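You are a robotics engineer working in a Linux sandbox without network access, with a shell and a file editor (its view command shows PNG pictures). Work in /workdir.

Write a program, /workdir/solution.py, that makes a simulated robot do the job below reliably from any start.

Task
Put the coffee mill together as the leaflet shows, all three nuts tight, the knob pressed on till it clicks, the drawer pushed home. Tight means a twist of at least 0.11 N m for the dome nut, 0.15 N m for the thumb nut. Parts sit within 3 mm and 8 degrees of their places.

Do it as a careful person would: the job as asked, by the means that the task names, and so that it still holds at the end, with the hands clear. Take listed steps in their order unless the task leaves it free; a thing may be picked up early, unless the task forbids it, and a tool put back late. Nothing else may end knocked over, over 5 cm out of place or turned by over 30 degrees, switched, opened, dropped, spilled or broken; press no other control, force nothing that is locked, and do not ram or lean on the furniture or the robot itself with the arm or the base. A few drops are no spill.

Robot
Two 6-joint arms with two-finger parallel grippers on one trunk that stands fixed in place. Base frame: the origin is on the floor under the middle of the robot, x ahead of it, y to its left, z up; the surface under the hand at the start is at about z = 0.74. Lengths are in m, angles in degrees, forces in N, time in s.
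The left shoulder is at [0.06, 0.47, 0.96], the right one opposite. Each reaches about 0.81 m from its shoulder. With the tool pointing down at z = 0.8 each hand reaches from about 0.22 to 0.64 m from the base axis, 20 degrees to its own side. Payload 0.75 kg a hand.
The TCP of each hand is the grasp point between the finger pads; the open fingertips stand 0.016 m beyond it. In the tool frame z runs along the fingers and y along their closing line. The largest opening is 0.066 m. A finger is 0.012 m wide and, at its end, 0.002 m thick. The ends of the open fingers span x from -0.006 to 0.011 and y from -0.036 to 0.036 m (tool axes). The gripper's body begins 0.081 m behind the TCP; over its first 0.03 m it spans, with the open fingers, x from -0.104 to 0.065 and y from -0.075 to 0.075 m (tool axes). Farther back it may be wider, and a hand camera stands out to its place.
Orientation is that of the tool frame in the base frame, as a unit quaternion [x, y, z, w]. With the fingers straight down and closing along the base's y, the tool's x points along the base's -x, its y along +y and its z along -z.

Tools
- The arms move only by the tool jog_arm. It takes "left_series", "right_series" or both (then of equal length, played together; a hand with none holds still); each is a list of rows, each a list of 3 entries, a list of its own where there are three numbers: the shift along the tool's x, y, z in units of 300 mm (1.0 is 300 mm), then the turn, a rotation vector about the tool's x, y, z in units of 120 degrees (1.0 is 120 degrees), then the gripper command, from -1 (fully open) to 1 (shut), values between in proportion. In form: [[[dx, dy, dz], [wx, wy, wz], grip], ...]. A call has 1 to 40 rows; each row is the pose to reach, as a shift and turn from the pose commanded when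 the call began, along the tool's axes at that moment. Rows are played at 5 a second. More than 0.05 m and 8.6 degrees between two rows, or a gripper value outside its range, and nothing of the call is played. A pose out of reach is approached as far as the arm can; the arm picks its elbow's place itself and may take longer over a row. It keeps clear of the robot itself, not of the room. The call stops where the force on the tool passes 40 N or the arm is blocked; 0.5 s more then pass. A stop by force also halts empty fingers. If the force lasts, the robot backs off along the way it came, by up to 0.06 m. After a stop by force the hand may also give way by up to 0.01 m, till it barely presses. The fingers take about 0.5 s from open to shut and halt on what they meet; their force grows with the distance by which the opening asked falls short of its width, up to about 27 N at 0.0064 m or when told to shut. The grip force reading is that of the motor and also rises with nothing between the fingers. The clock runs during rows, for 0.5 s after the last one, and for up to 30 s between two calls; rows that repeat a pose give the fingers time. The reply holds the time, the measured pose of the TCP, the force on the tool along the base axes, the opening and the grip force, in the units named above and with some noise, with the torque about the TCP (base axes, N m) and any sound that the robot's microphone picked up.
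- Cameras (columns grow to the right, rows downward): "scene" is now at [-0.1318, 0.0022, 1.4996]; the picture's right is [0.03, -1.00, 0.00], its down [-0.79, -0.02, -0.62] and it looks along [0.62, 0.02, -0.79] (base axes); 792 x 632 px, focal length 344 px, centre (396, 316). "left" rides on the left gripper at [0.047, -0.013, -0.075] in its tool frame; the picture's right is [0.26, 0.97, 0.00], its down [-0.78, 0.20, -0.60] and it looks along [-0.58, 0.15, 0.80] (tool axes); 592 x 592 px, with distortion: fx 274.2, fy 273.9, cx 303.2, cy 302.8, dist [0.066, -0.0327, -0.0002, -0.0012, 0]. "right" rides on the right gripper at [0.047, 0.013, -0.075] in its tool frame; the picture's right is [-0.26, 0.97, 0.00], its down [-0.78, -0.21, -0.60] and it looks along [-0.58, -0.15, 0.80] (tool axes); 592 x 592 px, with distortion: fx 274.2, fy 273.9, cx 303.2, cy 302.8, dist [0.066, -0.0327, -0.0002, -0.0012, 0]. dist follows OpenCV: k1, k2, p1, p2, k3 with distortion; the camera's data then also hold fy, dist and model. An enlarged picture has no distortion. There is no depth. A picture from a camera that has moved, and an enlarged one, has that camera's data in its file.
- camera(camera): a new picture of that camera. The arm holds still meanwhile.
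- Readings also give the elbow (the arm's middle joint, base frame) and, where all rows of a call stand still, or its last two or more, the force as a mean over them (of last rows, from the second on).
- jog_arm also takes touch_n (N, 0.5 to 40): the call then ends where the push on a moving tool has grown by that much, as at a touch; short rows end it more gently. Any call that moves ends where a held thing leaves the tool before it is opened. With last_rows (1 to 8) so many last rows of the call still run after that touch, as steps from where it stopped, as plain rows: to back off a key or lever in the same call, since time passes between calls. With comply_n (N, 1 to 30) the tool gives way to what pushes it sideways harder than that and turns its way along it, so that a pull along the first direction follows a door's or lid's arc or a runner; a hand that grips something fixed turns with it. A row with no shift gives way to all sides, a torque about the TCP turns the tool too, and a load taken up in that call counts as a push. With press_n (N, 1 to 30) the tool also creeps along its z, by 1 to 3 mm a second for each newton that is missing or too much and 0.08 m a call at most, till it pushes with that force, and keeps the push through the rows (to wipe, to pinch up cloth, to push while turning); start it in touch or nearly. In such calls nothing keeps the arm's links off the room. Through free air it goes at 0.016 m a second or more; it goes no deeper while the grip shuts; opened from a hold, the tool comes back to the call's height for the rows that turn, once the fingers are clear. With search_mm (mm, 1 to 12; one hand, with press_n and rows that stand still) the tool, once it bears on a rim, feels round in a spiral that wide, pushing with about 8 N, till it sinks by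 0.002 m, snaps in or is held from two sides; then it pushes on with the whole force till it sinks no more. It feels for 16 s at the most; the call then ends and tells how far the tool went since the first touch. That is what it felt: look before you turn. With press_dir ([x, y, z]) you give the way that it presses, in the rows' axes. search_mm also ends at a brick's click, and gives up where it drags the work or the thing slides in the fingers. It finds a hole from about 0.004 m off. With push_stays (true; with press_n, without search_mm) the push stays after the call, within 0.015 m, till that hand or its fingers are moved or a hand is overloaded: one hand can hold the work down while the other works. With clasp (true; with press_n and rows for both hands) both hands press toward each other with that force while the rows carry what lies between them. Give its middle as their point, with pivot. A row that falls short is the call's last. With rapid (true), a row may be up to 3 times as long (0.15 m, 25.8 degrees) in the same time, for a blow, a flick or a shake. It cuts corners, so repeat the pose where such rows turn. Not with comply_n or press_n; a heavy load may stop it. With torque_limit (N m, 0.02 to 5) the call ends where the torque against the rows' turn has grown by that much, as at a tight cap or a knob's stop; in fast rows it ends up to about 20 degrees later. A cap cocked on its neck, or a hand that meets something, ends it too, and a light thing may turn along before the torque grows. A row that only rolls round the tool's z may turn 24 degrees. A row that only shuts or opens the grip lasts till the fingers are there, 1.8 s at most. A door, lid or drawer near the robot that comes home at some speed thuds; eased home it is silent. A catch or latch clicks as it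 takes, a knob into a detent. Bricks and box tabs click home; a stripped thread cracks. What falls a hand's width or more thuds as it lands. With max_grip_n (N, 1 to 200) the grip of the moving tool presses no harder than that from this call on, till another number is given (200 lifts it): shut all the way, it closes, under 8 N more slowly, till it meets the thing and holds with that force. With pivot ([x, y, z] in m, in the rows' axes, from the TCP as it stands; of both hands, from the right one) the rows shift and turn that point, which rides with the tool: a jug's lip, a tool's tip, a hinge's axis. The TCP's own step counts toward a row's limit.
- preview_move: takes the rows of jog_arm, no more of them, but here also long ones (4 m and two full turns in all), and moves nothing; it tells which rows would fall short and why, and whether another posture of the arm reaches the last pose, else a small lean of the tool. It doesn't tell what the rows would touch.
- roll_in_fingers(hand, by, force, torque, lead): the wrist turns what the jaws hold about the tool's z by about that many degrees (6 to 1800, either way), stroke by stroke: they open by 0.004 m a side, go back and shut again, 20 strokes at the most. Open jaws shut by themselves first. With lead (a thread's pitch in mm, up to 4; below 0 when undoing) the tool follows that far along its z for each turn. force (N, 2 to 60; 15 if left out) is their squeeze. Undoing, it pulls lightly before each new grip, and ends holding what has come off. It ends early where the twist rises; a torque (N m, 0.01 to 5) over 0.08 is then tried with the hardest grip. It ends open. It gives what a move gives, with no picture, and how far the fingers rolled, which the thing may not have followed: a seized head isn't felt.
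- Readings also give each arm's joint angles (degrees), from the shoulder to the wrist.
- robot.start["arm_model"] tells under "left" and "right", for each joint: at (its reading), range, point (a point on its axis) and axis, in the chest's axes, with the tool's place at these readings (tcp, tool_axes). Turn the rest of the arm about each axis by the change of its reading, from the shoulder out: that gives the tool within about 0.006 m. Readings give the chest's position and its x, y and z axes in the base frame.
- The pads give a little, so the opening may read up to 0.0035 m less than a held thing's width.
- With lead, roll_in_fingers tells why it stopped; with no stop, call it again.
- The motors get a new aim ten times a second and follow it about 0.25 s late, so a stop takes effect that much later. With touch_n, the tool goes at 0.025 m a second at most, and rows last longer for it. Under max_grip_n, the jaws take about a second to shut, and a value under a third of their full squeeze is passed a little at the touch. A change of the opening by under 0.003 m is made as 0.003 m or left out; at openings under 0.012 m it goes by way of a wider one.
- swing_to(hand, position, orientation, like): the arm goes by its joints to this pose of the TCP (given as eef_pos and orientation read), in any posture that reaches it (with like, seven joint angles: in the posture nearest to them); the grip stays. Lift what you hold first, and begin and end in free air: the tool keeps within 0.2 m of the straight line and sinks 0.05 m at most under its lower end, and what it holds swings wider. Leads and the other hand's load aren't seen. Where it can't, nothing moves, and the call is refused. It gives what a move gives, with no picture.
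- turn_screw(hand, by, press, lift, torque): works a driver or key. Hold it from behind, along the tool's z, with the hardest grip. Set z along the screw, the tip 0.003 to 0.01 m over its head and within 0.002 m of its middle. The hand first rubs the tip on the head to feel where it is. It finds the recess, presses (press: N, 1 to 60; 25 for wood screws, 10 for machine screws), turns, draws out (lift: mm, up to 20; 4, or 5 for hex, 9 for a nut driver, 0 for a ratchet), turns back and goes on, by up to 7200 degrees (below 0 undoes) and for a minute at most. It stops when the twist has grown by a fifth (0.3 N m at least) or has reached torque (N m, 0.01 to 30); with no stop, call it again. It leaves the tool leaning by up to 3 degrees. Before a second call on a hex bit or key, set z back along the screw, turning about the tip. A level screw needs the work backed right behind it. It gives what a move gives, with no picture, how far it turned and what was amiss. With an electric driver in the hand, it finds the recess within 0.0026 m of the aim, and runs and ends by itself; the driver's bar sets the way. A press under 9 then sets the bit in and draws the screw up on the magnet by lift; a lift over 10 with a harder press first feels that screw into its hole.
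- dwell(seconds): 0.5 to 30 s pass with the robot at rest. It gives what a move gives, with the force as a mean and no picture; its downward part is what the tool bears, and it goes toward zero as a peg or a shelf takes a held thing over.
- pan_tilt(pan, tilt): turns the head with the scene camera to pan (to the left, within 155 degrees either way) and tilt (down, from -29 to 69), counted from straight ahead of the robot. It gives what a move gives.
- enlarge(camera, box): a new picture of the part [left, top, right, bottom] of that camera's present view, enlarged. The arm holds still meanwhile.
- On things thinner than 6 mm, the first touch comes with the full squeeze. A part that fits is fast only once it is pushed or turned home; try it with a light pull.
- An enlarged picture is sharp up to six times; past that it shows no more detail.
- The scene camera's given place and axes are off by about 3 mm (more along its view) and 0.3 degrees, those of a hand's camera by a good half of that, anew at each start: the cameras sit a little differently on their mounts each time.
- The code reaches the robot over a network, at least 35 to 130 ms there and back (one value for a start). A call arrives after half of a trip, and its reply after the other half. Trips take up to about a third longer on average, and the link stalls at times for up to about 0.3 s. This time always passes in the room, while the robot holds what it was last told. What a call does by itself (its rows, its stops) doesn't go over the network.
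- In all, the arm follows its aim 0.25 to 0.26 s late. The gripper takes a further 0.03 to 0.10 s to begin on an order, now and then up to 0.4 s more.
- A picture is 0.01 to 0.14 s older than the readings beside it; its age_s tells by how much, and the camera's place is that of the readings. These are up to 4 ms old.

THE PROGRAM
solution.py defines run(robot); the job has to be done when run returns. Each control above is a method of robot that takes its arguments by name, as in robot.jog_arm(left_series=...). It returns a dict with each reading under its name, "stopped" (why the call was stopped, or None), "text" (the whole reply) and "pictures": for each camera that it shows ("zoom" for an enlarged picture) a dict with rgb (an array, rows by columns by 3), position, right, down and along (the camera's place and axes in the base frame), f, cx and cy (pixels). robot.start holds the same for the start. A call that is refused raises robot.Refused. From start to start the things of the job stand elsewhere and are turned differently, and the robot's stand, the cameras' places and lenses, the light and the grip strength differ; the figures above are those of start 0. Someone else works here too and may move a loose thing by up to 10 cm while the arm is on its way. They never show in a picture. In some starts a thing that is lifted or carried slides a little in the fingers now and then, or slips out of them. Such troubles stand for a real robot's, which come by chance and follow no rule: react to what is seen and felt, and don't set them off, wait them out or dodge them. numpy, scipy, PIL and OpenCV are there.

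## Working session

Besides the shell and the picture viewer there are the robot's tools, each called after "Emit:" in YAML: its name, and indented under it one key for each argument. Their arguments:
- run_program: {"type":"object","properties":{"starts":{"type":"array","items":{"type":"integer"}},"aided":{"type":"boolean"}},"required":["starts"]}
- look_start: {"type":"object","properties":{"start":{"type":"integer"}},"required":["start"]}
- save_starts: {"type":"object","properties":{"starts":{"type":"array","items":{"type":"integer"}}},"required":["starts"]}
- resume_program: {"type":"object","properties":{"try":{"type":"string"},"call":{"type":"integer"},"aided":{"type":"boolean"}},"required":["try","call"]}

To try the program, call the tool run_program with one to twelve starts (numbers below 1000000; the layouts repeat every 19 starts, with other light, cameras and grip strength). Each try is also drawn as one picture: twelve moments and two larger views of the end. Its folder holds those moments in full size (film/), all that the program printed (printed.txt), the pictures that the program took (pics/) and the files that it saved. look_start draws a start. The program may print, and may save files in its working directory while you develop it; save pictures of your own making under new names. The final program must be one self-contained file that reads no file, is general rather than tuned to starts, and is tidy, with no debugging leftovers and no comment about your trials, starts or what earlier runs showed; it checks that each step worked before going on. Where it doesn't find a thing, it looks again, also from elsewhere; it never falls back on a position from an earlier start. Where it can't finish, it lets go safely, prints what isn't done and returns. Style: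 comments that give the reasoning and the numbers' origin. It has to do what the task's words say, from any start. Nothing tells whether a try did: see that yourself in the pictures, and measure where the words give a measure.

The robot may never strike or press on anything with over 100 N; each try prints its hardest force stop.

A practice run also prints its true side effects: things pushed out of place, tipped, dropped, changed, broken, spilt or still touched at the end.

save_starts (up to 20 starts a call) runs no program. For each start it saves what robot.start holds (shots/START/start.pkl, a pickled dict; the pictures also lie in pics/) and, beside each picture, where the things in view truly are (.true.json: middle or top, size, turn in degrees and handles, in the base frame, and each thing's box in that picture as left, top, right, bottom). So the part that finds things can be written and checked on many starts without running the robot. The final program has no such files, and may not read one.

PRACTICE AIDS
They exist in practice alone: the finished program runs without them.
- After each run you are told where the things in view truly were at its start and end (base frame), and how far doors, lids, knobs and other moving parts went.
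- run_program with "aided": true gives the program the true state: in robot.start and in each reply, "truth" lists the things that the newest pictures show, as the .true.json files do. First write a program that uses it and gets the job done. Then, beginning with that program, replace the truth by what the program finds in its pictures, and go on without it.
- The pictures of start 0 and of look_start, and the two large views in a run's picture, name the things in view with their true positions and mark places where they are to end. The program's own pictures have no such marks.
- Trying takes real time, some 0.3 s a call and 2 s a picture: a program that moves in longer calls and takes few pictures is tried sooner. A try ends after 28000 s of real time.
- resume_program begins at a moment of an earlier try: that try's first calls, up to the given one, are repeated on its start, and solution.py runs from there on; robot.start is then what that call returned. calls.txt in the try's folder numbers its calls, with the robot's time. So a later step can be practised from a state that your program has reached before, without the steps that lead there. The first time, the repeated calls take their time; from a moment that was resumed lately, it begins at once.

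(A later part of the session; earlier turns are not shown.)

```bash
cd /workdir; cat src/h_hands.py src/i_spot.py
```

```text
# ---------------------------------------------------------------- picking and putting

HOVER = 0.045  # a descent this long lets the arm settle on its line, and the camera sees past the part
# Where a thing is to go: to any of the goals, by a descent from height. The hand also has to be free
# with the thing moved as in "also". grips and arms narrow the choice.
Target = namedtuple("Target", "goals height also grips arms", defaults=(HOVER, (), None, None))
Plan = namedtuple("Plan", "arm grip goal cost")


def upright(p):
    return lean_of(p) < 30 * DEG


class Hands:
    """Chooses how to hold a thing, picks it up and puts it down."""

    def __init__(self, bench, survey):
        self.bench, self.survey = bench, survey

    @staticmethod
    def effort(arm, tools, height):
        """Strain at the tool poses and above them, and a charge for tilting the hand."""
        strain = np.maximum(arm.strain(tools), arm.strain(shift(z=height) @ tools))
        return strain + ((np.pi - lean_of(tools)) / (40 * DEG)) ** 2

    def room(self, arm, tool, width, height, obstacles, least=1.5 * MM):
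        """The wider of two openings with which the hand can come down on a tool pose, else None."""
        for spare in (16 * MM, 8 * MM)[width == CASE.grips[0].width:]:
            gap = min(width + spare, arm.OPEN)
            rooms = (self.bench.clearance(arm, arm.links.inverse(shift(z=z) @ tool), gap, obstacles, 0.01)
                     for z in np.r_[0, 0.008, np.arange(0.02, height, 0.02), height])
            if all(table > least - MM and rest > least for table, rest in rooms):
                return gap
        return None

    def plan(self, thing, start, target, limit=np.inf, alone=False):
        """The easiest way to take a thing from start to a target in one grip, or None. With start None
        the thing is held already. With alone, the other things do not count."""
        kind, goals, arms = thing.kind, np.array(target.goals), target.arms or self.bench.arms
        options = target.grips or (kind.grips if upright(start) else kind.lying_grips)
        if not options:
            return None
        tools, moves = np.array([grip.tool for grip in options]), [np.eye(4), *target.also]
        costs = np.array([np.mean([self.effort(arm, goals[:, None] @ move @ tools, target.height) for move in moves], 0)
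                          + (0 if start is None else self.effort(arm, start @ tools, HOVER)) for arm in arms])
        others, known = [] if alone else self.bench.obstacles(thing, *self.bench.arms), {}

        def free(arm, place, grip, height):
            tool = place @ grip.tool
            key = (arm, *tool.round(4).flat)
            if key not in known:
                itself = [] if start is None else [(kind.shape, place)]
                known[key] = self.room(arm, tool, grip.width, height, others + itself,
                                       -3 * MM if start is None else 1.5 * MM) is not None
            return known[key]

        for index in np.argsort(costs, axis=None)[:np.count_nonzero(costs < limit)]:
            a, n, g = np.unravel_index(index, costs.shape)
            arm, grip = arms[a], options[g]
            if (start is None or free(arm, start, grip, HOVER)) and all(
                    free(arm, goals[n] @ move, grip, target.height) for move in moves):
                return Plan(arm, grip, goals[n], costs[a, n, g])
        return None

    # -------- taking and letting go

    def close_look(self, arm, thing, shifts):
        """Measure a loose thing in this arm's own frame."""
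        if thing.kind is CASE:
            doubt, picture = Doubt(thing, shifts * 0.8, (0.6, 0.6, 1.5)), self.bench.snap(arm)
        else:
            margin = np.array(list(product((-1, 1), (-1, 1), (0,)))) * 2 * shifts * MM
            picture = self.bench.snap(arm, (thing.corners[:, None] + margin).reshape(-1, 3))
            turning = thing.kind.period or not upright(thing.pose)
            doubt = Doubt(thing, (shifts, shifts, 1.5), (0.5, 0.5, shifts if turning else 0), thing.corners.mean(0))
        before = thing.local
        if self.bench.measure([picture], [doubt])[thing] < 0.5:
            thing.local = before
            self.survey.refuted.append((thing.kind, before))
            raise Trouble(f"the {thing.kind.name} is not where it was seen")

    def pick(self, thing, plan):
        """Close the jaws on a thing. It is looked at again on the way down, as it may have been moved."""
        arm, grip = plan.arm, plan.grip
        arm.opening = arm.OPEN
        for _ in range(3):
            aimed = thing.pose @ grip.tool
            self.bench.travel(arm, shift(z=HOVER) @ aimed)
            self.close_look(arm, thing, 5)
            change = offset(aimed, thing.pose @ grip.tool)
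            if norm(change[:2]) < 8 * MM and norm(change[3:]) < 10 * DEG:
                break
        arm.reach(thing.pose @ grip.tool)
        opening = self.room(arm, thing.pose @ grip.tool, grip.width, HOVER, self.bench.obstacles(), least=-2 * MM)
        if opening is None:
            raise Trouble(f"there is no room for the fingers round the {thing.kind.name}")
        arm.opening = opening
        arm.creep(shift(z=18 * MM) @ thing.pose @ grip.tool, fine=0, pace=4 * MM)
        self.close_look(arm, thing, 2)
        tool = thing.pose @ grip.tool
        if arm.creep(tool, fine=np.inf, pace=3 * MM) > 3 * MM:
            raise Trouble(f"the fingers met something above the {thing.kind.name}")
        print('pick', thing.kind.name, arm.side, 'miss', ((inv(tool) @ arm.pose)[:3, 3] / MM).round(1), (rotvec(inv(tool) @ arm.pose) / DEG).round(1))  # dev
        arm.set_opening(0.0)
        print('gap', arm.gap, grip.width)  # dev
        # The pads give, so the opening reads up to 3.5 mm less than the width.
        if not -5 * MM < arm.gap - grip.width < 2.5 * MM:
            raise Trouble(f"the jaws missed the {thing.kind.name}")
        thing.attach(arm)
        if thing.kind is not CASE:
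            # The jaws have drawn the part into their middle.
            thing.local = shift(y=-carry(thing.local @ grip.tool, PAD)[1]) @ thing.local

    def lift(self, thing, plan):
        self.pick(thing, plan)
        self.bench.retreat(plan.arm, HOVER)
        self.see_held(thing)

    @staticmethod
    def held_doubt(thing, scale=1.0):
        """A held thing can slide along the pads and swing about the closing line."""
        return Doubt(thing, np.array([2, 0.5, 2]) * scale, np.array([1.5, 4, 4 if thing.kind.period else 1]) * scale, PAD)

    def see_held(self, thing):
        """Measure how a thing sits in the fingers."""
        arm, before = thing.parent, thing.local
        picture, tries = self.bench.snap(arm, thing.corners), []
        for scale in (1, 3):
            thing.local = before
            tries.append((self.bench.measure([picture], [self.held_doubt(thing, scale)])[thing], thing.local))
            if tries[-1][0] > 0.7:
                break
        support, thing.local = max(tries, key=lambda fit: fit[0])
        if support < 0.4 or arm.gap < 3 * MM:
            thing.local = before
            raise Trouble(f"the {thing.kind.name} has slipped in the fingers")

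    def let_go(self, arm, *but):
        """Open as wide as there is room for, because the arm swings by 4 mm as it starts upward."""
        others = self.bench.obstacles(*but)
        arm.set_opening(arm.gap + next((spare for spare in (24 * MM, 16 * MM) if self.bench.clearance(
            arm, arm.posture, arm.gap + spare, others, 0.01)[1] > 3 * MM), 10 * MM))
        self.bench.retreat(arm, HOVER)

    def release(self, thing, parent=None):
        arm = thing.parent
        arm.hold()
        thing.attach(parent)
        self.let_go(arm, thing)

    # -------- moving things about the table

    def free_spots(self, thing, rest, keep_out=()):
        """For each free place on the table, the poses that a thing can have there in that rest.
        Places near to it, to the mill and to the robot come first."""
        shape = thing.kind.shape
        rest = shift(*-carry(rest, shape.middle)[:2], TABLE) @ rest
        others = self.bench.obstacles(thing) + list(keep_out)
        taken = KDTree(np.vstack([carry(at, other.skin)[:, :2] for other, at in others]))
        ends = thing.pose[:2, 3], self.bench.the(CASE).pose[:2, 3]
        places = product(np.arange(0.26, 0.6, 0.03), np.arange(-0.45, 0.46, 0.03))
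        for x, y in sorted(places, key=lambda p: norm(p - ends[0]) + norm(p - ends[1]) + 2 * abs(p[0] - 0.33)):
            spots = [standing(x, y, 0, yaw) @ rest for yaw in np.arange(0, 360, 15) * DEG]
            spots = [spot for spot in spots if self.survey.on_table(carry(spot, shape.corners), 0.025).all()
                     and taken.query(carry(spot, shape.skin)[:, :2])[0].min() > 0.03
                     and gap_between([(shape, spot)], others, 0.02) >= 0.02]
            if spots:
                yield spots

    @staticmethod
    def rest_of(thing):
        return min(thing.kind.rests, key=lambda rest: abs(lean_of(rest) - lean_of(thing.pose)))

    def set_down(self, thing, goal):
        """Lower a held thing till the table bears it, and let go."""
        arm = thing.parent
        self.bench.travel(arm, shift(z=HOVER) @ goal @ inv(thing.local))
        self.see_held(thing)
        left = arm.creep(shift(z=-3 * MM) @ goal @ inv(thing.local), thing.local[:3, 3], fine=10 * MM, pace=2.5 * MM)
        print('down', left / MM)  # dev
        self.release(thing)
        thing.local = goal

    def set_aside(self, thing, keep_out=()):
        """Take a loose or held thing to a free spot."""
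        arm = thing.parent
        for limit in (6, np.inf):
            if arm is None:
                for spots in self.free_spots(thing, self.rest_of(thing), keep_out):
                    plan = self.plan(thing, thing.pose, Target(spots), limit)
                    if plan is not None:
                        self.lift(thing, plan)
                        return self.set_down(thing, plan.goal)
            else:
                for rest in thing.kind.rests:
                    for spots in self.free_spots(thing, rest):
                        plan = self.plan(thing, None, Target(spots, grips=[Grip(inv(thing.local), arm.gap)], arms=[arm]), limit)
                        if plan is not None:
                            return self.set_down(thing, plan.goal)
        raise Trouble(f"there is no free spot for the {thing.kind.name}")

    def fetch(self, thing, target):
        """Lift a thing with a grip that suits the target. While there is none, it is first set down
        where another grip or the other hand can take it."""
        for count in range(4):
            plan = self.plan(thing, thing.pose, target, 7 + 2 * count)
            if plan is not None:
                print('plan', thing.kind.name, plan.arm.side, round(plan.cost, 2), 'tilt', 180 - lean_of(thing.pose @ plan.grip.tool) / DEG, 180 - lean_of(plan.grip.tool) / DEG)  # dev
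                self.lift(thing, plan)
                return plan
            plan = self.relay(thing, target)
            print('relay', thing.kind.name, plan.arm.side, plan.goal[:3, 3] / MM, lean_of(plan.goal) / DEG, plan.cost)  # dev
            self.lift(thing, plan)
            self.set_down(thing, plan.goal)
        raise Trouble(f"no hand can take the {thing.kind.name} to its place")

    def relay(self, thing, target):
        """A plan to a spot from which the target can be reached, or which at least brings it nearer."""
        kind, rest = thing.kind, self.rest_of(thing)
        if lean_of(rest) > 150 * DEG:
            # A hand can tip a part by a quarter turn at most, so from its head it goes onto its side first.
            starts = kind.twins(thing.pose)
            for spots in islice(self.free_spots(thing, kind.rests[1]), 20):
                plans = [(self.plan(thing, start, Target(spots), 12), start) for start in starts]
                if any(plan for plan, _ in plans):
                    plan, thing.local = min((pair for pair in plans if pair[0]), key=lambda pair: pair[0].cost)
                    return plan
        for limit, ahead in ((3.5, True), (6, True), (7, False), (np.inf, False)):
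            for rest in kind.rests[:2 - upright(thing.pose)][::1 if ahead else -1]:
                for spots in islice(self.free_spots(thing, rest), 60):
                    if self.plan(thing, thing.pose, Target(spots), 2 * limit) is None:
                        continue
                    if ahead and (kind.period or not upright(rest)):
                        spots = [spot for spot in spots[::2] if self.plan(thing, spot, target, limit)]
                    elif ahead and self.plan(thing, spots[0], target, limit) is None:
                        continue
                    plan = self.plan(thing, thing.pose, Target(spots), 2 * limit) if spots else None
                    if plan is not None:
                        return plan
        raise Trouble(f"no hand can take the {kind.name} to its place")


# ---------------------------------------------------------------- the work spot

LEAD_IN = 0.035  # how far above the first touch a part is measured and lined up
# A thumb nut's fingers pass the hopper only within this turn of closing across the ear, camera outward.
THUMB_STROKE, DOME_STROKE = 33 * DEG, 44 * DEG
DRAWER_HOME = shift(0, -0.062, 0.008)  # in the case's frame
DRAWER_DEPTH, DRAWER_LEFT, DRAWER_RUN_UP = 0.0865, 0.04, 0.022  # its box; what the push does of that; the way before the mouth
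DRAWER_GRIPS = grips((0, 24, 25), 56.6, (90,))  # the camera looks at the case
# The open fingertips on the drawer's front, each side of its knob, with the hand leaning away from the case.
DRAWER_PUSHES = np.array([DRAWER_HOME @ grip.tool for grip in grips((0, -7.4, 16), 0, (90,), (30, 36, 42), np.array([0, 0, 0.016]))])


def nut_tools(x, z, turns):
    """Upright tool poses at a place in the case's frame, with the camera outward and turned from there."""
    return np.array([standing(x, 0, z, turn + np.pi * (x > 0)) @ spin(y=np.pi) for turn in turns])


def level(goal, p):
    """The pose p slid over the table to the place and yaw of goal."""
    return nudged(p, np.r_[goal[:2, 3] - p[:2, 3], 0, 0, 0, wrap(yaw_of(goal) - yaw_of(p))])


class WorkSpot:
    """The arms reach down only onto a small part of the table, so the case is brought there first."""

    def __init__(self, hands):
        self.hands, self.bench, self.survey = hands, hands.bench, hands.survey
        self.case = self.bench.the(CASE)

    def costs(self, spots):
        """How hard the job is with the case at each of the spots. The nuts need the hand upright;
        the other parts should be in reach of both hands."""
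        def least(arms, *stages):
            efforts = [np.mean([self.hands.effort(arm, spots[:, None] @ tools, LEAD_IN) for tools in stages], 0) for arm in arms]
            return np.min(efforts, (0, 2))

        def strokes(x, z, turns, stroke):
            return least(arms, *(nut_tools(x, z, turns + way * stroke) for way in (-1, 0, 1)))

        arms = self.bench.arms
        costs = sum(strokes(x, 0.111, np.array([-8, 0, 8]) * DEG, THUMB_STROKE) for x in (-0.07, 0.07))
        costs += strokes(0, 0.185, np.arange(0, 360, 30) * DEG, DOME_STROKE)
        holds = DRAWER_HOME @ np.array([grip.tool for grip in DRAWER_GRIPS[3:]])
        costs += least(arms, shift(y=-DRAWER_DEPTH - DRAWER_RUN_UP) @ holds, shift(y=-DRAWER_LEFT) @ holds) / 2
        costs += least(arms, shift(y=-0.07) @ DRAWER_PUSHES, DRAWER_PUSHES) / 2
        small = shift(z=0.176) @ np.array([grip.tool for grip in SPRING.grips])
        return costs + sum(np.minimum(least([arm], small), 3) for arm in arms)

    def runway_free(self, spot):
        """Whether the drawer can be lined up before the case without moving what is not the mill's."""
        drawer = spot @ DRAWER_HOME @ shift(y=-DRAWER_DEPTH - DRAWER_RUN_UP)
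        fixed = [thing.piece for thing in self.bench.placed if not thing.kind.grips]
        return gap_between([(DRAWER.shape, drawer)], fixed, 0.015) >= 0.015

    def sweep(self, goal):
        """Poses of the case as it is slid, with some more for the 15 degrees that it lags in a turn."""
        lag = spin(z=np.clip(-offset(self.case.pose, goal)[5], -15 * DEG, 15 * DEG))
        return [(CASE.shape, p @ turn) for p in between(self.case.pose, goal, 6) for turn in (np.eye(4), lag)]

    def in_the_way(self, goal):
        sweep = self.sweep(goal)
        return [thing for thing in self.bench.placed if thing is not self.case and (
            gap_between([thing.piece], sweep[-2:-1], 0.03) < 0.03 or gap_between([thing.piece], sweep, 0.015) < 0.015)]

    def slide_plan(self, goal):
        """A grip with which one arm can slide the case all the way to goal, or None."""
        here = self.case.pose
        plan = self.hands.plan(self.case, here, Target([goal]), alone=True)
        if plan is not None:
            overshoot = spin(z=np.clip(offset(here, goal)[5], -20 * DEG, 20 * DEG))
            tools = np.array([here, *between(here, goal, 8), goal @ overshoot]) @ plan.grip.tool
            postures = plan.arm.links.inverse(tools)
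            if np.isfinite(plan.arm.strain(tools)).all() and np.abs(np.diff(postures, axis=0)).max() < 90 * DEG:
                return plan
        return None

    def choose(self, slack):
        """How to slide the case next, and what is in the way; None if it stands within slack of the best."""
        def on_table(spot, margin):
            return self.survey.on_table(carry(spot, CASE.shape.corners), margin).all()

        here = self.case.pose
        spots = [standing(x, y, TABLE, (end + yaw) * DEG) for x in np.arange(0.3, 0.43, 0.02) for y in np.arange(-0.15, 0.151, 0.03)
                 for end in (0, 180) for yaw in range(-45, 46, 15)]
        spots = np.array([spot for spot in spots if on_table(spot, 0.003) and self.runway_free(spot)])
        costs = self.costs(spots)
        if self.costs(here[None])[0] < costs.min() + slack and self.runway_free(here):
            return None
        costs += [3 * norm(step[:3]) + 0.4 * norm(step[3:]) for step in (offset(here, spot) for spot in spots)]
        # Where no arm can do it in one go, the case goes part of the way first.
        for share in ([1] * 6, [1, 1, 1, 0, 0, 0.5], [1, 1, 1, 0, 0, 0], [0.5] * 6):
            choices = []
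            for index in np.argsort(costs)[:40]:
                if costs[index] > min([costs.min() + 2.5] + [cost for cost, *_ in choices]):
                    break
                goal = nudged(here, offset(here, spots[index]) * share)
                plan = self.slide_plan(goal)
                if plan is not None and on_table(goal, -0.015):
                    blockers = self.in_the_way(goal)
                    if all(thing.kind.grips for thing in blockers):
                        choices.append((costs[index] + 0.7 * len(blockers), plan, blockers))
            if choices:
                return min(choices, key=lambda choice: choice[0])[1:]
        raise Trouble("no arm can move the case within reach")

    def place_case(self):
        """Slide the case to the work spot. It is too heavy to be lifted."""
        case = self.case
        for count in range(6):
            self.bench.face_case()
            choice = self.choose(1.5 + 0.7 * count)
            if choice is None:
                return
            plan, blockers = choice
            print('slide', plan.arm.side, plan.goal[:3, 3] / MM, yaw_of(plan.goal) / DEG, [t.kind.name for t in blockers])  # dev
            for thing in blockers:
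                self.hands.set_aside(thing, self.sweep(plan.goal))
            self.hands.pick(case, plan)
            for _ in range(3):
                # The case turns less than the hand, so it is measured and the rest is made up.
                plan.arm.line(level(plan.goal, case.pose) @ inv(case.local), 0.06)
                if self.bench.measure([self.bench.snap(plan.arm)], [Doubt(case, 2, (1, 1, 8), PAD)])[case] < 0.5:
                    raise Trouble("the case slipped from the jaws")
                if abs(offset(case.pose, plan.goal)[5]) < 4 * DEG:
                    break
            self.hands.release(case)
            case.local = standing(*case.local[:2, 3], TABLE, yaw_of(case.local))
            self.hands.close_look(plan.arm, case, 5)
        raise Trouble("the case does not get within reach")
```

```bash
cd /workdir; cat dev/old/src_ctx3/i_job.py; cat dev/hooks.py; cat dev/p1.py; cat dev/resume.py
```

```text
# ---------------------------------------------------------------- the job

SHAFT_TIP = 0.112  # above the cone burr's foot
LEAD_IN = 0.035  # how far above the first touch a part is measured and lined up



class Seat:
    """Where a part sits on its parent, how far above that it first meets something (entry), and on how
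    much of the last way down the fit is close (snug)."""

    def __init__(self, parent, x, z, entry, snug):
        self.parent, self.local, self.entry, self.snug = parent, shift(x * MM, 0, z * MM), entry * MM, snug * MM

    def pose(self, height=0.0):
        return self.parent.pose @ self.local @ shift(z=height)


class Job:
    def __init__(self, robot):
        self.bench = Bench(robot)
        self.hands = Hands(self.bench)
        self.table = None

    def the(self, kind, number=0):
        return [thing for thing in self.bench.things if thing.kind is kind][number]

    # -------- the work spot

    def drawer_push(self, case):
        """Tool poses that press the open fingertips on the drawer's front, each side of its knob. The hand
        leans away from the case."""
        return np.array([case @ grip.tool for grip in grips((0, -69.4, 22), 0, (90,), (30, 36, 42), pad=np.array([0, 0, 0.016]))])

    def spot_costs(self, spots):
        """How hard the job is with the case at each of the spots. The nuts need the hand upright, which
        the arms manage only close to the robot; the other parts should be in reach of both hands."""
        def least(arm, tools):
            return self.hands.effort(arm, spots[:, None] @ tools, LEAD_IN).min(1)

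        arms, upright = self.bench.arms, np.array([grip.tool for grip in grips((0, 0, 0), 0, tilts=(0,))])
        costs = sum(np.min([least(arm, shift(x, 0, z) @ upright) for arm in arms], 0)
                    for x, z in ((-0.07, 0.11), (0.07, 0.11), (0, 0.185)))
        costs += np.min([least(arm, self.drawer_push(shift(y=-0.08))) + least(arm, self.drawer_push(np.eye(4)))
                         for arm in arms], 0) / 2
        return costs + sum(np.minimum(least(arm, shift(z=0.176) @ SPRING.tools), 3) for arm in arms)

    def on_table(self, points, margin):
        return (np.c_[points[:, :2], np.ones(len(points))] @ self.table.T < -margin).all()

    def sweep(self, start, goal):
        """Poses of the case as it is slid, with some more for the 15 degrees that it lags in a turn."""
        lag = spin(z=np.clip(-offset(start, goal)[5], -15 * DEG, 15 * DEG))
        return [(CASE.shape, p @ turn) for p in between(start, goal, 6) for turn in (np.eye(4), lag)]

    def in_the_way(self, start, goal):
        case, sweep = self.the(CASE), self.sweep(start, goal)
        return [thing for thing in self.bench.placed if thing is not case and (
            gap_between([thing.piece], sweep[-2:-1], 0.03) < 0.03 or gap_between([thing.piece], sweep, 0.015) < 0.015)]

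    def slide_plan(self, goal):
        """A grip with which one arm can slide the case all the way to goal, or None."""
        case = self.the(CASE)
        plan = self.hands.plan(case, case.pose, [goal], alone=True)
        if plan is not None:
            overshoot = spin(z=np.clip(offset(case.pose, goal)[5], -20 * DEG, 20 * DEG))
            tools = np.array([case.pose, *between(case.pose, goal, 8), goal @ overshoot]) @ plan.grip.tool
            postures = plan.arm.links.inverse(tools)
            if np.isfinite(plan.arm.strain(tools)).all() and np.abs(np.diff(postures, axis=0)).max() < 90 * DEG:
                return plan
        return None

    def choose_spot(self):
        """Where to slide the case next, and how; None if it stands well enough."""
        here = self.the(CASE).pose
        spots = [standing(x, y, TABLE, yaw * DEG) for x in np.arange(0.3, 0.43, 0.02) for y in np.arange(-0.15, 0.151, 0.03)
                 for yaw in (-30, -15, 0, 15, 30, 150, 165, 180, 195, 210)]
        spots = np.array([spot for spot in spots if self.on_table(carry(spot, CASE.shape.corners), 0.005)])
        costs = self.spot_costs(spots)
        if self.spot_costs(here[None])[0] < costs.min() + 2:
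            return None
        costs += [3 * norm(step[:3]) + 0.4 * norm(step[3:]) for step in (offset(here, spot) for spot in spots)]
        # Where no arm can do it in one go, the case goes part of the way first.
        for share in ([1] * 6, [1, 1, 1, 0, 0, 0.5], [1, 1, 1, 0, 0, 0], [0.5] * 6):
            choices = []
            for index in np.argsort(costs)[:40]:
                if choices and costs[index] > min(cost for cost, *_ in choices):
                    break
                goal = nudged(here, offset(here, spots[index]) * share)
                plan = self.slide_plan(goal)
                if plan is not None and self.on_table(carry(goal, CASE.shape.corners), -0.01):
                    blockers = self.in_the_way(here, goal)
                    if all(thing.kind.grips for thing in blockers):
                        choices.append((costs[index] + len(blockers), plan, blockers))
            if choices:
                return min(choices, key=lambda choice: choice[0])[1:]
        raise Trouble("no arm can move the case within reach")

    def place_case(self):
        """Slide the case to where the arms reach it from above. It is too heavy to be lifted."""
        case = self.the(CASE)
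        for _ in range(5):
            choice = self.choose_spot()
            if choice is None:
                return
            plan, blockers = choice
            print('slide', plan.arm.side, plan.goal[:3, 3] / MM, yaw_of(plan.goal) / DEG, [t.kind.name for t in blockers])  # dev
            for thing in blockers:
                self.set_aside(thing, self.sweep(case.pose, plan.goal))
            arm = plan.arm
            self.hands.pick(case, plan)
            for _ in range(3):
                # The case turns less than the hand, so it is measured and the rest is made up.
                arm.line(level(plan.goal, case.pose) @ inv(case.local), 0.06)
                if self.bench.measure([self.bench.snap(arm)], [Doubt(case, 2, (1, 1, 8), PAD)])[case] < 0.5:
                    raise Trouble("the case slipped from the jaws")
                if abs(offset(case.pose, plan.goal)[5]) < 5 * DEG:
                    break
            arm.hold()
            self.hands.release(case)
            self.see_case(arm, 4, 2)
        raise Trouble("the case does not get within reach")

    def see_case(self, arm, shifts, turns):
        case = self.the(CASE)
        case.local = standing(*case.local[:2, 3], TABLE, yaw_of(case.local))
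        doubt = Doubt(case, shifts, (0.6, 0.6, turns), carry(case.pose, [0, 0, 0.08]))
        if self.bench.measure([self.bench.snap(arm)], [doubt])[case] < 0.5:
            raise Trouble("the case is not where it was seen")

    # -------- moving parts about the table

    def free_spots(self, thing, keep_out):
        """For each free place on the table, the poses that a thing can have there, lying as it does now.
        Places near to it, to the mill and to the robot come first."""
        rest = shift(*-thing.corners.mean(0)[:2]) @ thing.pose
        rest = shift(z=TABLE - carry(rest, thing.kind.shape.corners)[:, 2].min()) @ rest
        others = self.bench.obstacles(thing) + keep_out
        taken = KDTree(np.vstack([carry(at, shape.skin)[:, :2] for shape, at in others]))
        ends = thing.pose[:2, 3], self.the(CASE).pose[:2, 3]
        places = product(np.arange(0.26, 0.6, 0.03), np.arange(-0.45, 0.46, 0.03))
        for x, y in sorted(places, key=lambda p: norm(p - ends[0]) + norm(p - ends[1]) + 2 * abs(p[0] - 0.33)):
            spots = [standing(x, y, 0, yaw) @ rest for yaw in np.arange(0, 360, 15) * DEG]
            spots = [spot for spot in spots if self.on_table(carry(spot, thing.kind.shape.corners), 0.02)
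                     and taken.query(carry(spot, thing.kind.shape.skin)[:, :2])[0].min() > 0.03
                     and gap_between([(thing.kind.shape, spot)], others, 0.02) >= 0.02]
            if spots:
                yield spots

    def set_down(self, thing, plan):
        arm, kind = plan.arm, thing.kind
        self.lift(thing, plan)
        self.bench.travel(arm, shift(z=HOVER) @ plan.goal @ inv(thing.local))
        self.see_held(thing)
        goal = plan.goal
        print('down', arm.creep(shift(z=-4 * MM) @ goal @ inv(thing.local), thing.local[:3, 3]))  # dev
        self.hands.release(thing)
        thing.local = goal

    def set_aside(self, thing, keep_out):
        for limit in (6, np.inf):
            for spots in self.free_spots(thing, keep_out):
                plan = self.hands.plan(thing, thing.pose, spots, limit=limit)
                if plan is not None:
                    return self.set_down(thing, plan)
        raise Trouble(f"there is no free spot for the {thing.kind.name}")

    def lift(self, thing, plan):
        self.hands.pick(thing, plan)
        plan.arm.rise(HOVER)

    def see_held(self, thing):
        arm = thing.parent
        if self.bench.measure([self.bench.snap(arm, thing.corners)], [self.hands.held_doubt(thing)])[thing] < 0.4:
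            raise Trouble(f"the {thing.kind.name} has slipped in the fingers")

    def fetch(self, thing, goals, height, stroke=0.0):
        """Lift a thing with a grip that suits one of the goals. If there is none, it is first set down
        where another grip or the other hand can take it."""
        plan = self.hands.plan(thing, thing.pose, goals, height, stroke, limit=7)
        if plan is None:
            self.set_down(thing, self.relay(thing, goals, height, stroke))
            plan = self.hands.plan(thing, thing.pose, goals, height, stroke)
        print('plan', thing.kind.name, plan.arm.side, round(plan.cost, 2), 'tilt', 180 - lean_of(plan.grip.tool) / DEG)  # dev
        self.lift(thing, plan)
        return plan

    def relay(self, thing, goals, height, stroke):
        turning = thing.kind.period or lean_of(thing.pose) > 30 * DEG
        for limit in (3.5, 6, np.inf):
            for spots in self.free_spots(thing, []):
                if self.hands.plan(thing, thing.pose, spots, limit=2 * limit) is None:
                    continue
                if turning:
                    spots = [spot for spot in spots[::2] if self.hands.plan(thing, spot, goals, height, stroke, limit)]
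                elif self.hands.plan(thing, spots[0], goals, height, stroke, limit) is None:
                    continue
                plan = self.hands.plan(thing, thing.pose, spots, limit=2 * limit) if spots else None
                if plan is not None:
                    print('relay', thing.kind.name, plan.arm.side, plan.goal[:3, 3] / MM, plan.cost)  # dev
                    return plan
        raise Trouble(f"no hand can take the {thing.kind.name} to its place")

    # -------- fitting parts

    def mill_doubts(self):
        case, cone = self.the(CASE), self.the(CONE)
        doubts = [Doubt(case, 2.5, (0.5, 0.5, 0.8), carry(case.pose, [0, 0, 0.09]))]
        if cone.parent is case:
            # The shaft has play in its bearing; it leans less once the bush holds it.
            lean = 0.5 if self.the(BUSH).parent is case else 1.5
            doubts.append(Doubt(cone, (0.1, 0.1, 0.3), (lean, lean, 5)))
        return doubts

    def line_up(self, thing, target):
        """Measure the held part and the mill in the same pictures, one of them enlarged round the target."""
        arm = thing.parent
        near = carry(target, list(product((-0.015, 0.015), repeat=3)))
        pictures = [self.bench.snap(arm), self.bench.snap(arm, np.vstack([thing.corners, near]))]
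        found = self.bench.measure(pictures, [self.hands.held_doubt(thing), *self.mill_doubts()])
        if found[self.the(CASE)] < 0.5:
            raise Trouble("the case is not where it was seen")
        if found[thing] < 0.4:
            raise Trouble(f"the {thing.kind.name} has slipped in the fingers")

    def lower(self, thing, goal, **options):
        goal = thing.kind.nearest(goal, thing.pose)
        return thing.parent.creep(goal @ inv(thing.local), thing.local[:3, 3], **options)

    def bring(self, thing, seat, stroke=0.0):
        """Fetch a part and hold it over its seat."""
        plan = self.fetch(thing, thing.kind.twins(seat.pose()), seat.entry + LEAD_IN, stroke)
        self.bench.travel(plan.arm, shift(z=seat.entry + LEAD_IN) @ plan.goal @ inv(thing.local))

    def thread(self, thing, seat, depth=-MM):
        """Line a part up and lower it to depth above its seat."""
        self.line_up(thing, seat.pose(seat.entry))
        first = seat.pose(seat.entry)
        if seat.entry > seat.snug:
            # First the bore goes over the shaft's tip, wherever that leans. The hopper's is 29 mm up.
            first = pose(first, carry(self.the(CONE).pose, [0, 0, SHAFT_TIP - (0.029 if thing.kind is HOPPER else 0)]))
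        if thing.kind in (RING, HOPPER):
            self.lower(thing, first, fine=8 * MM, pace=4 * MM)
            if self.lower(thing, seat.pose(seat.snug + 0.028), fine=0, pace=6 * MM) > 5 * MM:
                return
            self.line_up(thing, first := seat.pose(seat.snug))
        print('gate', self.lower(thing, shift(z=MM) @ first, exact=0.7 * MM) / MM, offset(thing.pose, first)[:3] / MM)  # dev
        # Once it is guided, the part decides where the hand goes.
        print('left', self.lower(thing, seat.pose(depth), fine=np.inf, pace=2.5 * MM, gain=0.15) / MM)  # dev

    def height(self, thing, seat):
        """How far a part is above its seat; infinite if it is beside it or askew."""
        local = inv(seat.pose()) @ thing.pose
        print('height', thing.kind.name, local[:3, 3] / MM, lean_of(local) / DEG, wrap(yaw_of(local), thing.kind.period or 1e-6) / DEG)  # dev
        return local[2, 3] if norm(local[:2, 3]) < 3 * MM and lean_of(local) < 8 * DEG else np.inf

    def put_in(self, thing, seat):
        self.bring(thing, seat)
        arm = thing.parent
        for attempt in range(4):
            self.thread(thing, seat)
            self.line_up(thing, seat.pose())
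            if self.height(thing, seat) < 2 * MM:
                break
            if attempt % 2:
                arm.play([arm.command] * 3, press_n=8, search_mm=3, press_dir=(arm.command[:3, :3].T @ -UP).tolist())
                arm.hold()
                self.line_up(thing, seat.pose())
                if self.height(thing, seat) < 2 * MM:
                    break
            arm.rise(seat.entry + LEAD_IN - (inv(seat.pose()) @ thing.pose)[2, 3])
        else:
            raise Trouble(f"the {thing.kind.name} does not go into its place")
        arm.hold()
        self.hands.release(thing, seat.parent)
        self.check(arm, thing, seat)

    def check(self, arm, thing, seat):
        thing.local = thing.kind.nearest(seat.local, thing.local)
        pictures = [self.bench.snap(arm), self.bench.snap(arm, thing.corners)]
        doubts = self.mill_doubts() + [Doubt(thing, (0.5, 0.5, 2), (1, 1, 2 if thing.kind.period else 0))] * (thing.kind is not CONE)
        self.bench.measure(pictures, doubts)
        print('check', thing.kind.name, offset(seat.local, thing.local)[:3] / MM, lean_of(thing.local) / DEG, [(t['centre'], t['yaw'], t['tilt'], t['foot_top_z']) for t in self.bench.robot.truth if TRUE_NAMES.get(t['name']) in (thing.kind, CASE)])  # dev

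    # -------- nuts

    def see_nut(self, arm, nut, seat):
        """Measure how far a nut on its thread is above its seat."""
        doubts = self.mill_doubts() + [Doubt(nut, (0.2, 0.2, 1.5), 0)]
        found = self.bench.measure([self.bench.snap(arm), self.bench.snap(arm, nut.corners)], doubts)
        if found[nut] < 0.4:
            raise Trouble(f"the {nut.kind.name} is not on its thread")
        return self.height(nut, seat)

    def screw_on(self, nut, seat, stroke, tight):
        self.bring(nut, seat, stroke)
        arm, width = nut.parent, nut.kind.grips[0].width
        self.thread(nut, seat, seat.entry - 3 * MM)
        self.line_up(nut, seat.pose(seat.entry))
        print('on thread', self.height(nut, seat))
        arm.hold()
        on_nut = pose(inv(seat.pose()) @ arm.pose, [0, 0, nut.kind.grips[0].tool[2, 3]])
        on_nut = spin(z=yaw_of(on_nut @ spin(y=np.pi))) @ pose(spin(y=np.pi), on_nut[:3, 3])
        nut.attach(seat.parent)
        nut.local = seat.local @ shift(z=self.height(nut, seat))
        loose, light = width + 6 * MM, width - 3 * MM
        angles = np.linspace(-stroke, stroke, 4)
        arm.jog([arm.command @ spin(z=a) for a in (stroke / 2, stroke)], [0, 0])
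        for batch in range(16):
            wanted = nut.pose @ on_nut
            middle = arm.at_ease(arm.reach(wanted))
            rows = [(middle @ spin(z=a), loose) for a in angles[::-1]] + [(middle @ spin(z=a), light) for a in angles]
            rows = [(arm.command, loose)] + rows * 4
            free = arm.jog(*zip(*rows), torque_limit=0.12)
            twist = arm.twist
            nut.local = shift(z=-0.7 * MM) @ nut.local
            height = self.see_nut(arm, nut, seat)
            print(batch, free, 'twist', round(twist, 2), 'gap', arm.gap, 'hand', (inv(nut.pose @ on_nut) @ arm.pose)[:3, 3] / MM, arm.force, [(t['centre'], t['yaw'], t['foot_top_z']) for t in self.bench.robot.truth if TRUE_NAMES.get(t['name']) in (nut.kind, CASE) and t['centre'][2] > .78])
            if not free:
                break
        checkpoint(self, 'down')
        arm.set_opening(loose)
        arm.play([arm.at_ease(arm.reach(nut.pose @ on_nut)) @ spin(z=-10 * DEG)])
        arm.set_opening(0)
        arm.hold()
        for k in range(25):
            arm.aim(arm.command @ spin(z=1 * DEG))
            print(k, 'twist', round(-arm.torque @ arm.pose[:3, 2], 3), arm.joints[5] / DEG, arm.links.inverse(arm.command)[5] / DEG, arm.force)
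            if -arm.torque @ arm.pose[:3, 2] > tight: break
        self.see_nut(arm, nut, seat)
        print([(t['centre'], t['yaw'], t['foot_top_z']) for t in self.bench.robot.truth if TRUE_NAMES.get(t['name']) in (nut.kind, CASE) and t['centre'][2] > .78])
        arm.hold()
        arm.set_opening(loose + 4 * MM)
        self.bench.retreat(arm, HOVER)

    def seats(self):
        case, cone, crank = self.the(CASE), self.the(CONE), self.the(CRANK)
        return {CONE: Seat(case, 0, 60, 12, 12), RING: Seat(case, 0, 72, 100, 8), HOPPER: Seat(case, 0, 80, 63, 13),
                BUSH: Seat(case, 0, 109, 63, 9), SPRING: Seat(cone, 0, 67, 45, 36), COLLAR: Seat(cone, 0, 83, 29, 20),
                CRANK: Seat(cone, 0, 92, 20, 11), DOME_NUT: Seat(cone, 0, 102, 10, 10), KNOB: Seat(crank, 72, 10, 15, 15),
                THUMB_NUT: [Seat(case, x, 83, 10, 10) for x in (-70, 70)]}


def level(goal, p):
    """The pose p slid over the table to the place and yaw of goal."""
    return nudged(p, np.r_[goal[:2, 3] - p[:2, 3], 0, 0, 0, wrap(yaw_of(goal) - yaw_of(p))])


# ================================================================ development hooks
import pickle, time, io, base64, zlib, traceback
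np.set_printoptions(precision=3, suppress=True, linewidth=220)
KINDS = {k.name: k for k in list(globals().values()) if isinstance(k, Kind)}
TRUE_NAMES = {'mill case': CASE, 'cone burr': CONE, 'ring burr': RING, 'bean hopper': HOPPER, 'thumb nut': THUMB_NUT, 'shaft bush': BUSH,
              'burr spring': SPRING, 'thrust collar': COLLAR, 'mill crank': CRANK, 'dome nut': DOME_NUT, 'crank knob': KNOB,
              'grounds drawer': DRAWER, 'parts block': BLOCK, 'coffee mill leaflet': LEAFLET}


class Spy:
    """Counts calls and keeps the last truth."""
    def __init__(self, robot, calls=0):
        self.r, self.start, self.Refused, self.calls, self.t, self.pics = robot, robot.start, robot.Refused, calls, 0, 0
        self.truth = robot.start.get('truth') or []; self.all = list(self.truth)

    def __getattr__(self, name):
        def call(**kw):
            r = getattr(self.r, name)(**kw)
            self.calls += 1
            self.pics += len(r.get('pictures') or {})
            self.t = r.get('t', self.t)
            if r.get('pictures'): self.truth = r.get('truth') or []; self.all += self.truth
            extra = [l for l in r['text'].split('\n') if name not in ('camera', 'enlarge') and not any(l.startswith(k) for k in ('t:', 'left_', 'right_', 'chest', 'head pan', 'left joints', 'right joints', 'truth'))]
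            if extra or r['stopped']: print(f'   [{self.calls} {name}]', r['stopped'], ' | '.join(extra)[:400])
            return r
        return call


def true_pose(t):
    k = TRUE_NAMES[t['name']]
    W = standing(*t['centre'][:2], t['foot_top_z'][0], t['yaw'] * DEG)
    if t['tilt'] > 45:
        return standing(*t['centre'], t['yaw'] * DEG + np.pi) @ spin(y=t['tilt'] * DEG) @ shift(*-k.shape.middle)
    return W @ shift(*(-k.shape.middle * [1, 1, 0]))


COUNT = [0]
def fitted(self, pictures, sights, x, slots):
    COUNT[0] += 1
    ims = []
    for p in pictures:
        im = p.rgb.copy()
        for own in sights.values():
            for s in own:
                if s.picture is p and len(s.points):
                    for u in np.rint(p.pixels(carry(s.place(x), s.points))).astype(int):
                        im[max(u[1], 0):u[1] + 2, max(u[0], 0):u[0] + 2] = (0, 255, 0)
        ims.append(im)
    names = '+'.join(t.kind.name.split()[0] for t in slots)
    h = max(i.shape[0] for i in ims)
    cv2.imwrite(f'ov{COUNT[0]:03d}_{names}.jpg', np.hstack([np.pad(i, ((0, h - i.shape[0]), (0, 0), (0, 0))) for i in ims])[..., ::-1], [1, 85])
    with open(f'fit{COUNT[0]:03d}.pkl', 'wb') as f:
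        pickle.dump(dict(pics=self.robot.pics, cams=[(p.pose, p.given, p.f, p.centre) for p in pictures], fingers=[[at for _, at in p.fingers] for p in pictures], arms=[(a.side, a.pose, a.gap) for a in self.arms],
                         things=[(t.kind.name, t.local, self.things.index(t.parent) if t.parent in self.things else getattr(t.parent, 'side', None)) for t in self.things],
                         doubts=[(self.things.index(t), d.axes, d.spread, d.pivot, x[sl]) for t, (d, sl) in slots.items()], truth=self.robot.truth), f)
    print(f' fit {COUNT[0]} call {self.robot.calls} t {self.robot.t}:', '; '.join(
        f'{t.kind.name} {(x[sl] @ d.axes)[:3] / MM} {(x[sl] @ d.axes)[3:] / DEG}'.replace('  ', ' ') for t, (d, sl) in
        [(t, (d, sl)) for t, (d, sl) in slots.items()]), '|', ' '.join(f'{t.kind.name.split()[0]}:' + '/'.join(f'{s.support:.2f}({len(s.points)})' for s in own) for t, own in sights.items()))
Bench.fitted = fitted
np.set_printoptions(precision=1, suppress=True, linewidth=220)


class _P(pickle.Pickler):
    def persistent_id(self, o):
        if isinstance(o, Spy): return 'robot'
        if isinstance(o, Kind): return 'kind:' + o.name
        if isinstance(o, Picture): return 'pic:' + repr((o.f, o.centre.tolist(), o.size.tolist()))
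    def reducer_override(self, o):
        if type(o).__name__ in ('Arm', 'Linkage', 'Thing', 'Bench', 'Hands', 'Job', 'Survey'):
            return (getattr, (Make(), 'x')) if False else (dict, (), None, None, iter([('__cls__', type(o).__name__), *o.__dict__.items()]))
        return NotImplemented


def dump_state(obj, name):
    with open(name, 'wb') as f: _P(f).dump((obj, obj.bench.robot.calls, COUNT[0]))


def load_state(blob, robot):
    class U(pickle.Unpickler):
        def persistent_load(self, i):
            if i == 'robot': return robot
            if i.startswith('kind:'): return KINDS[i[5:]]
            f, c, s = eval(i[4:]); p = Picture.__new__(Picture); p.f, p.centre, p.size = f, np.array(c), np.array(s); return p
    raw, robot.calls, COUNT[0] = U(io.BytesIO(zlib.decompress(base64.b64decode(blob)))).load()
    memo = {}
    def build(o):
        if id(o) in memo: return memo[id(o)]
        if isinstance(o, dict) and '__cls__' in o:
            cls = globals()[o['__cls__']]; n = memo[id(o)] = cls.__new__(cls)
            n.__dict__.update({k: build(v) for k, v in o.items() if k != '__cls__'}); return n
        if type(o) is list: n = memo[id(o)] = []; n += [build(v) for v in o]; return n
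        if type(o) is dict: return {k: build(v) for k, v in o.items()}
        return o
    return build(raw)


def truth_things(bench, noise=2 * MM):
    rng = np.random.default_rng(1)
    for t in bench.robot.all:
        if t['name'] in TRUE_NAMES and t['centre'][0] < 1:
            k, W = TRUE_NAMES[t['name']], true_pose(t)
            if not any(o.kind is k and norm(o.pose[:3, 3] - W[:3, 3]) < .02 for o in bench.things):
                bench.things.append(Thing(k, shift(*(rng.normal(size=2) * noise), 0) @ W))
    print([(t.kind.name) for t in bench.things])


def checkpoint(job, name):
    dump_state(job, f'state_{name}.pkl'); print(f'=== {name} at call', job.bench.robot.calls, 't', job.bench.robot.t, 'cpu', round(time.process_time()))
import sys,json,glob
exec(''.join(open(f).read() for f in sorted(glob.glob('/workdir/src/*.py')))+open('/workdir/dev/hooks.py').read())
class Fake:
    Refused=Exception
    def __init__(s,n): s.start=pickle.load(open(f'/workdir/shots/{n}/start.pkl','rb'))
def layout(n):
    job=Job(Fake(n)); T={}
    for f in glob.glob(f'/workdir/shots/{n}/pics/*.true.json'):
        for t in json.load(open(f))['things']:
            if t['name'] in TRUE_NAMES and t['centre'][0]<1: T[(t['name'],*t['centre'])]=t
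    job.bench.things=[Thing(TRUE_NAMES[t['name']],true_pose(t)) for t in T.values()]
    edge=.295 if n in (6,11) else .15 if n==4 else .245
    job.table=np.array([[-1,0,edge],[1,0,-.9],[0,1,-.7],[0,-1,-.6]])
    return job
if __name__=='__main__':
  for n in map(int,sys.argv[1:] or range(19)):
    job=layout(n); case=job.the(CASE); t0=time.time(); print(n,case.pose[:2,3]/MM,round(yaw_of(case.pose)/DEG),end=': ')
    for k in range(4):
        try: c=job.choose_spot()
        except Trouble as e: print(e,end=''); break
        if c is None: break
        plan,bl=c; print('->',plan.arm.side,round(plan.cost,1),plan.goal[:2,3]/MM,round(yaw_of(plan.goal)/DEG),[t.kind.name for t in bl],end=' ')
        for t in bl: job.bench.things.remove(t)
        case.local=plan.goal
    print('cost',job.spot_costs(case.pose[None]),round(time.time()-t0,1),'s')
# usage: resume.py state.pkl  -> writes dev/blob.py and prints the call number
import sys,base64,zlib,pickletools
raw=open(sys.argv[1],'rb').read()
open('/workdir/dev/blob.py','w').write('\nBLOB = '+repr(base64.b64encode(zlib.compress(raw)).decode())+'\n')
```

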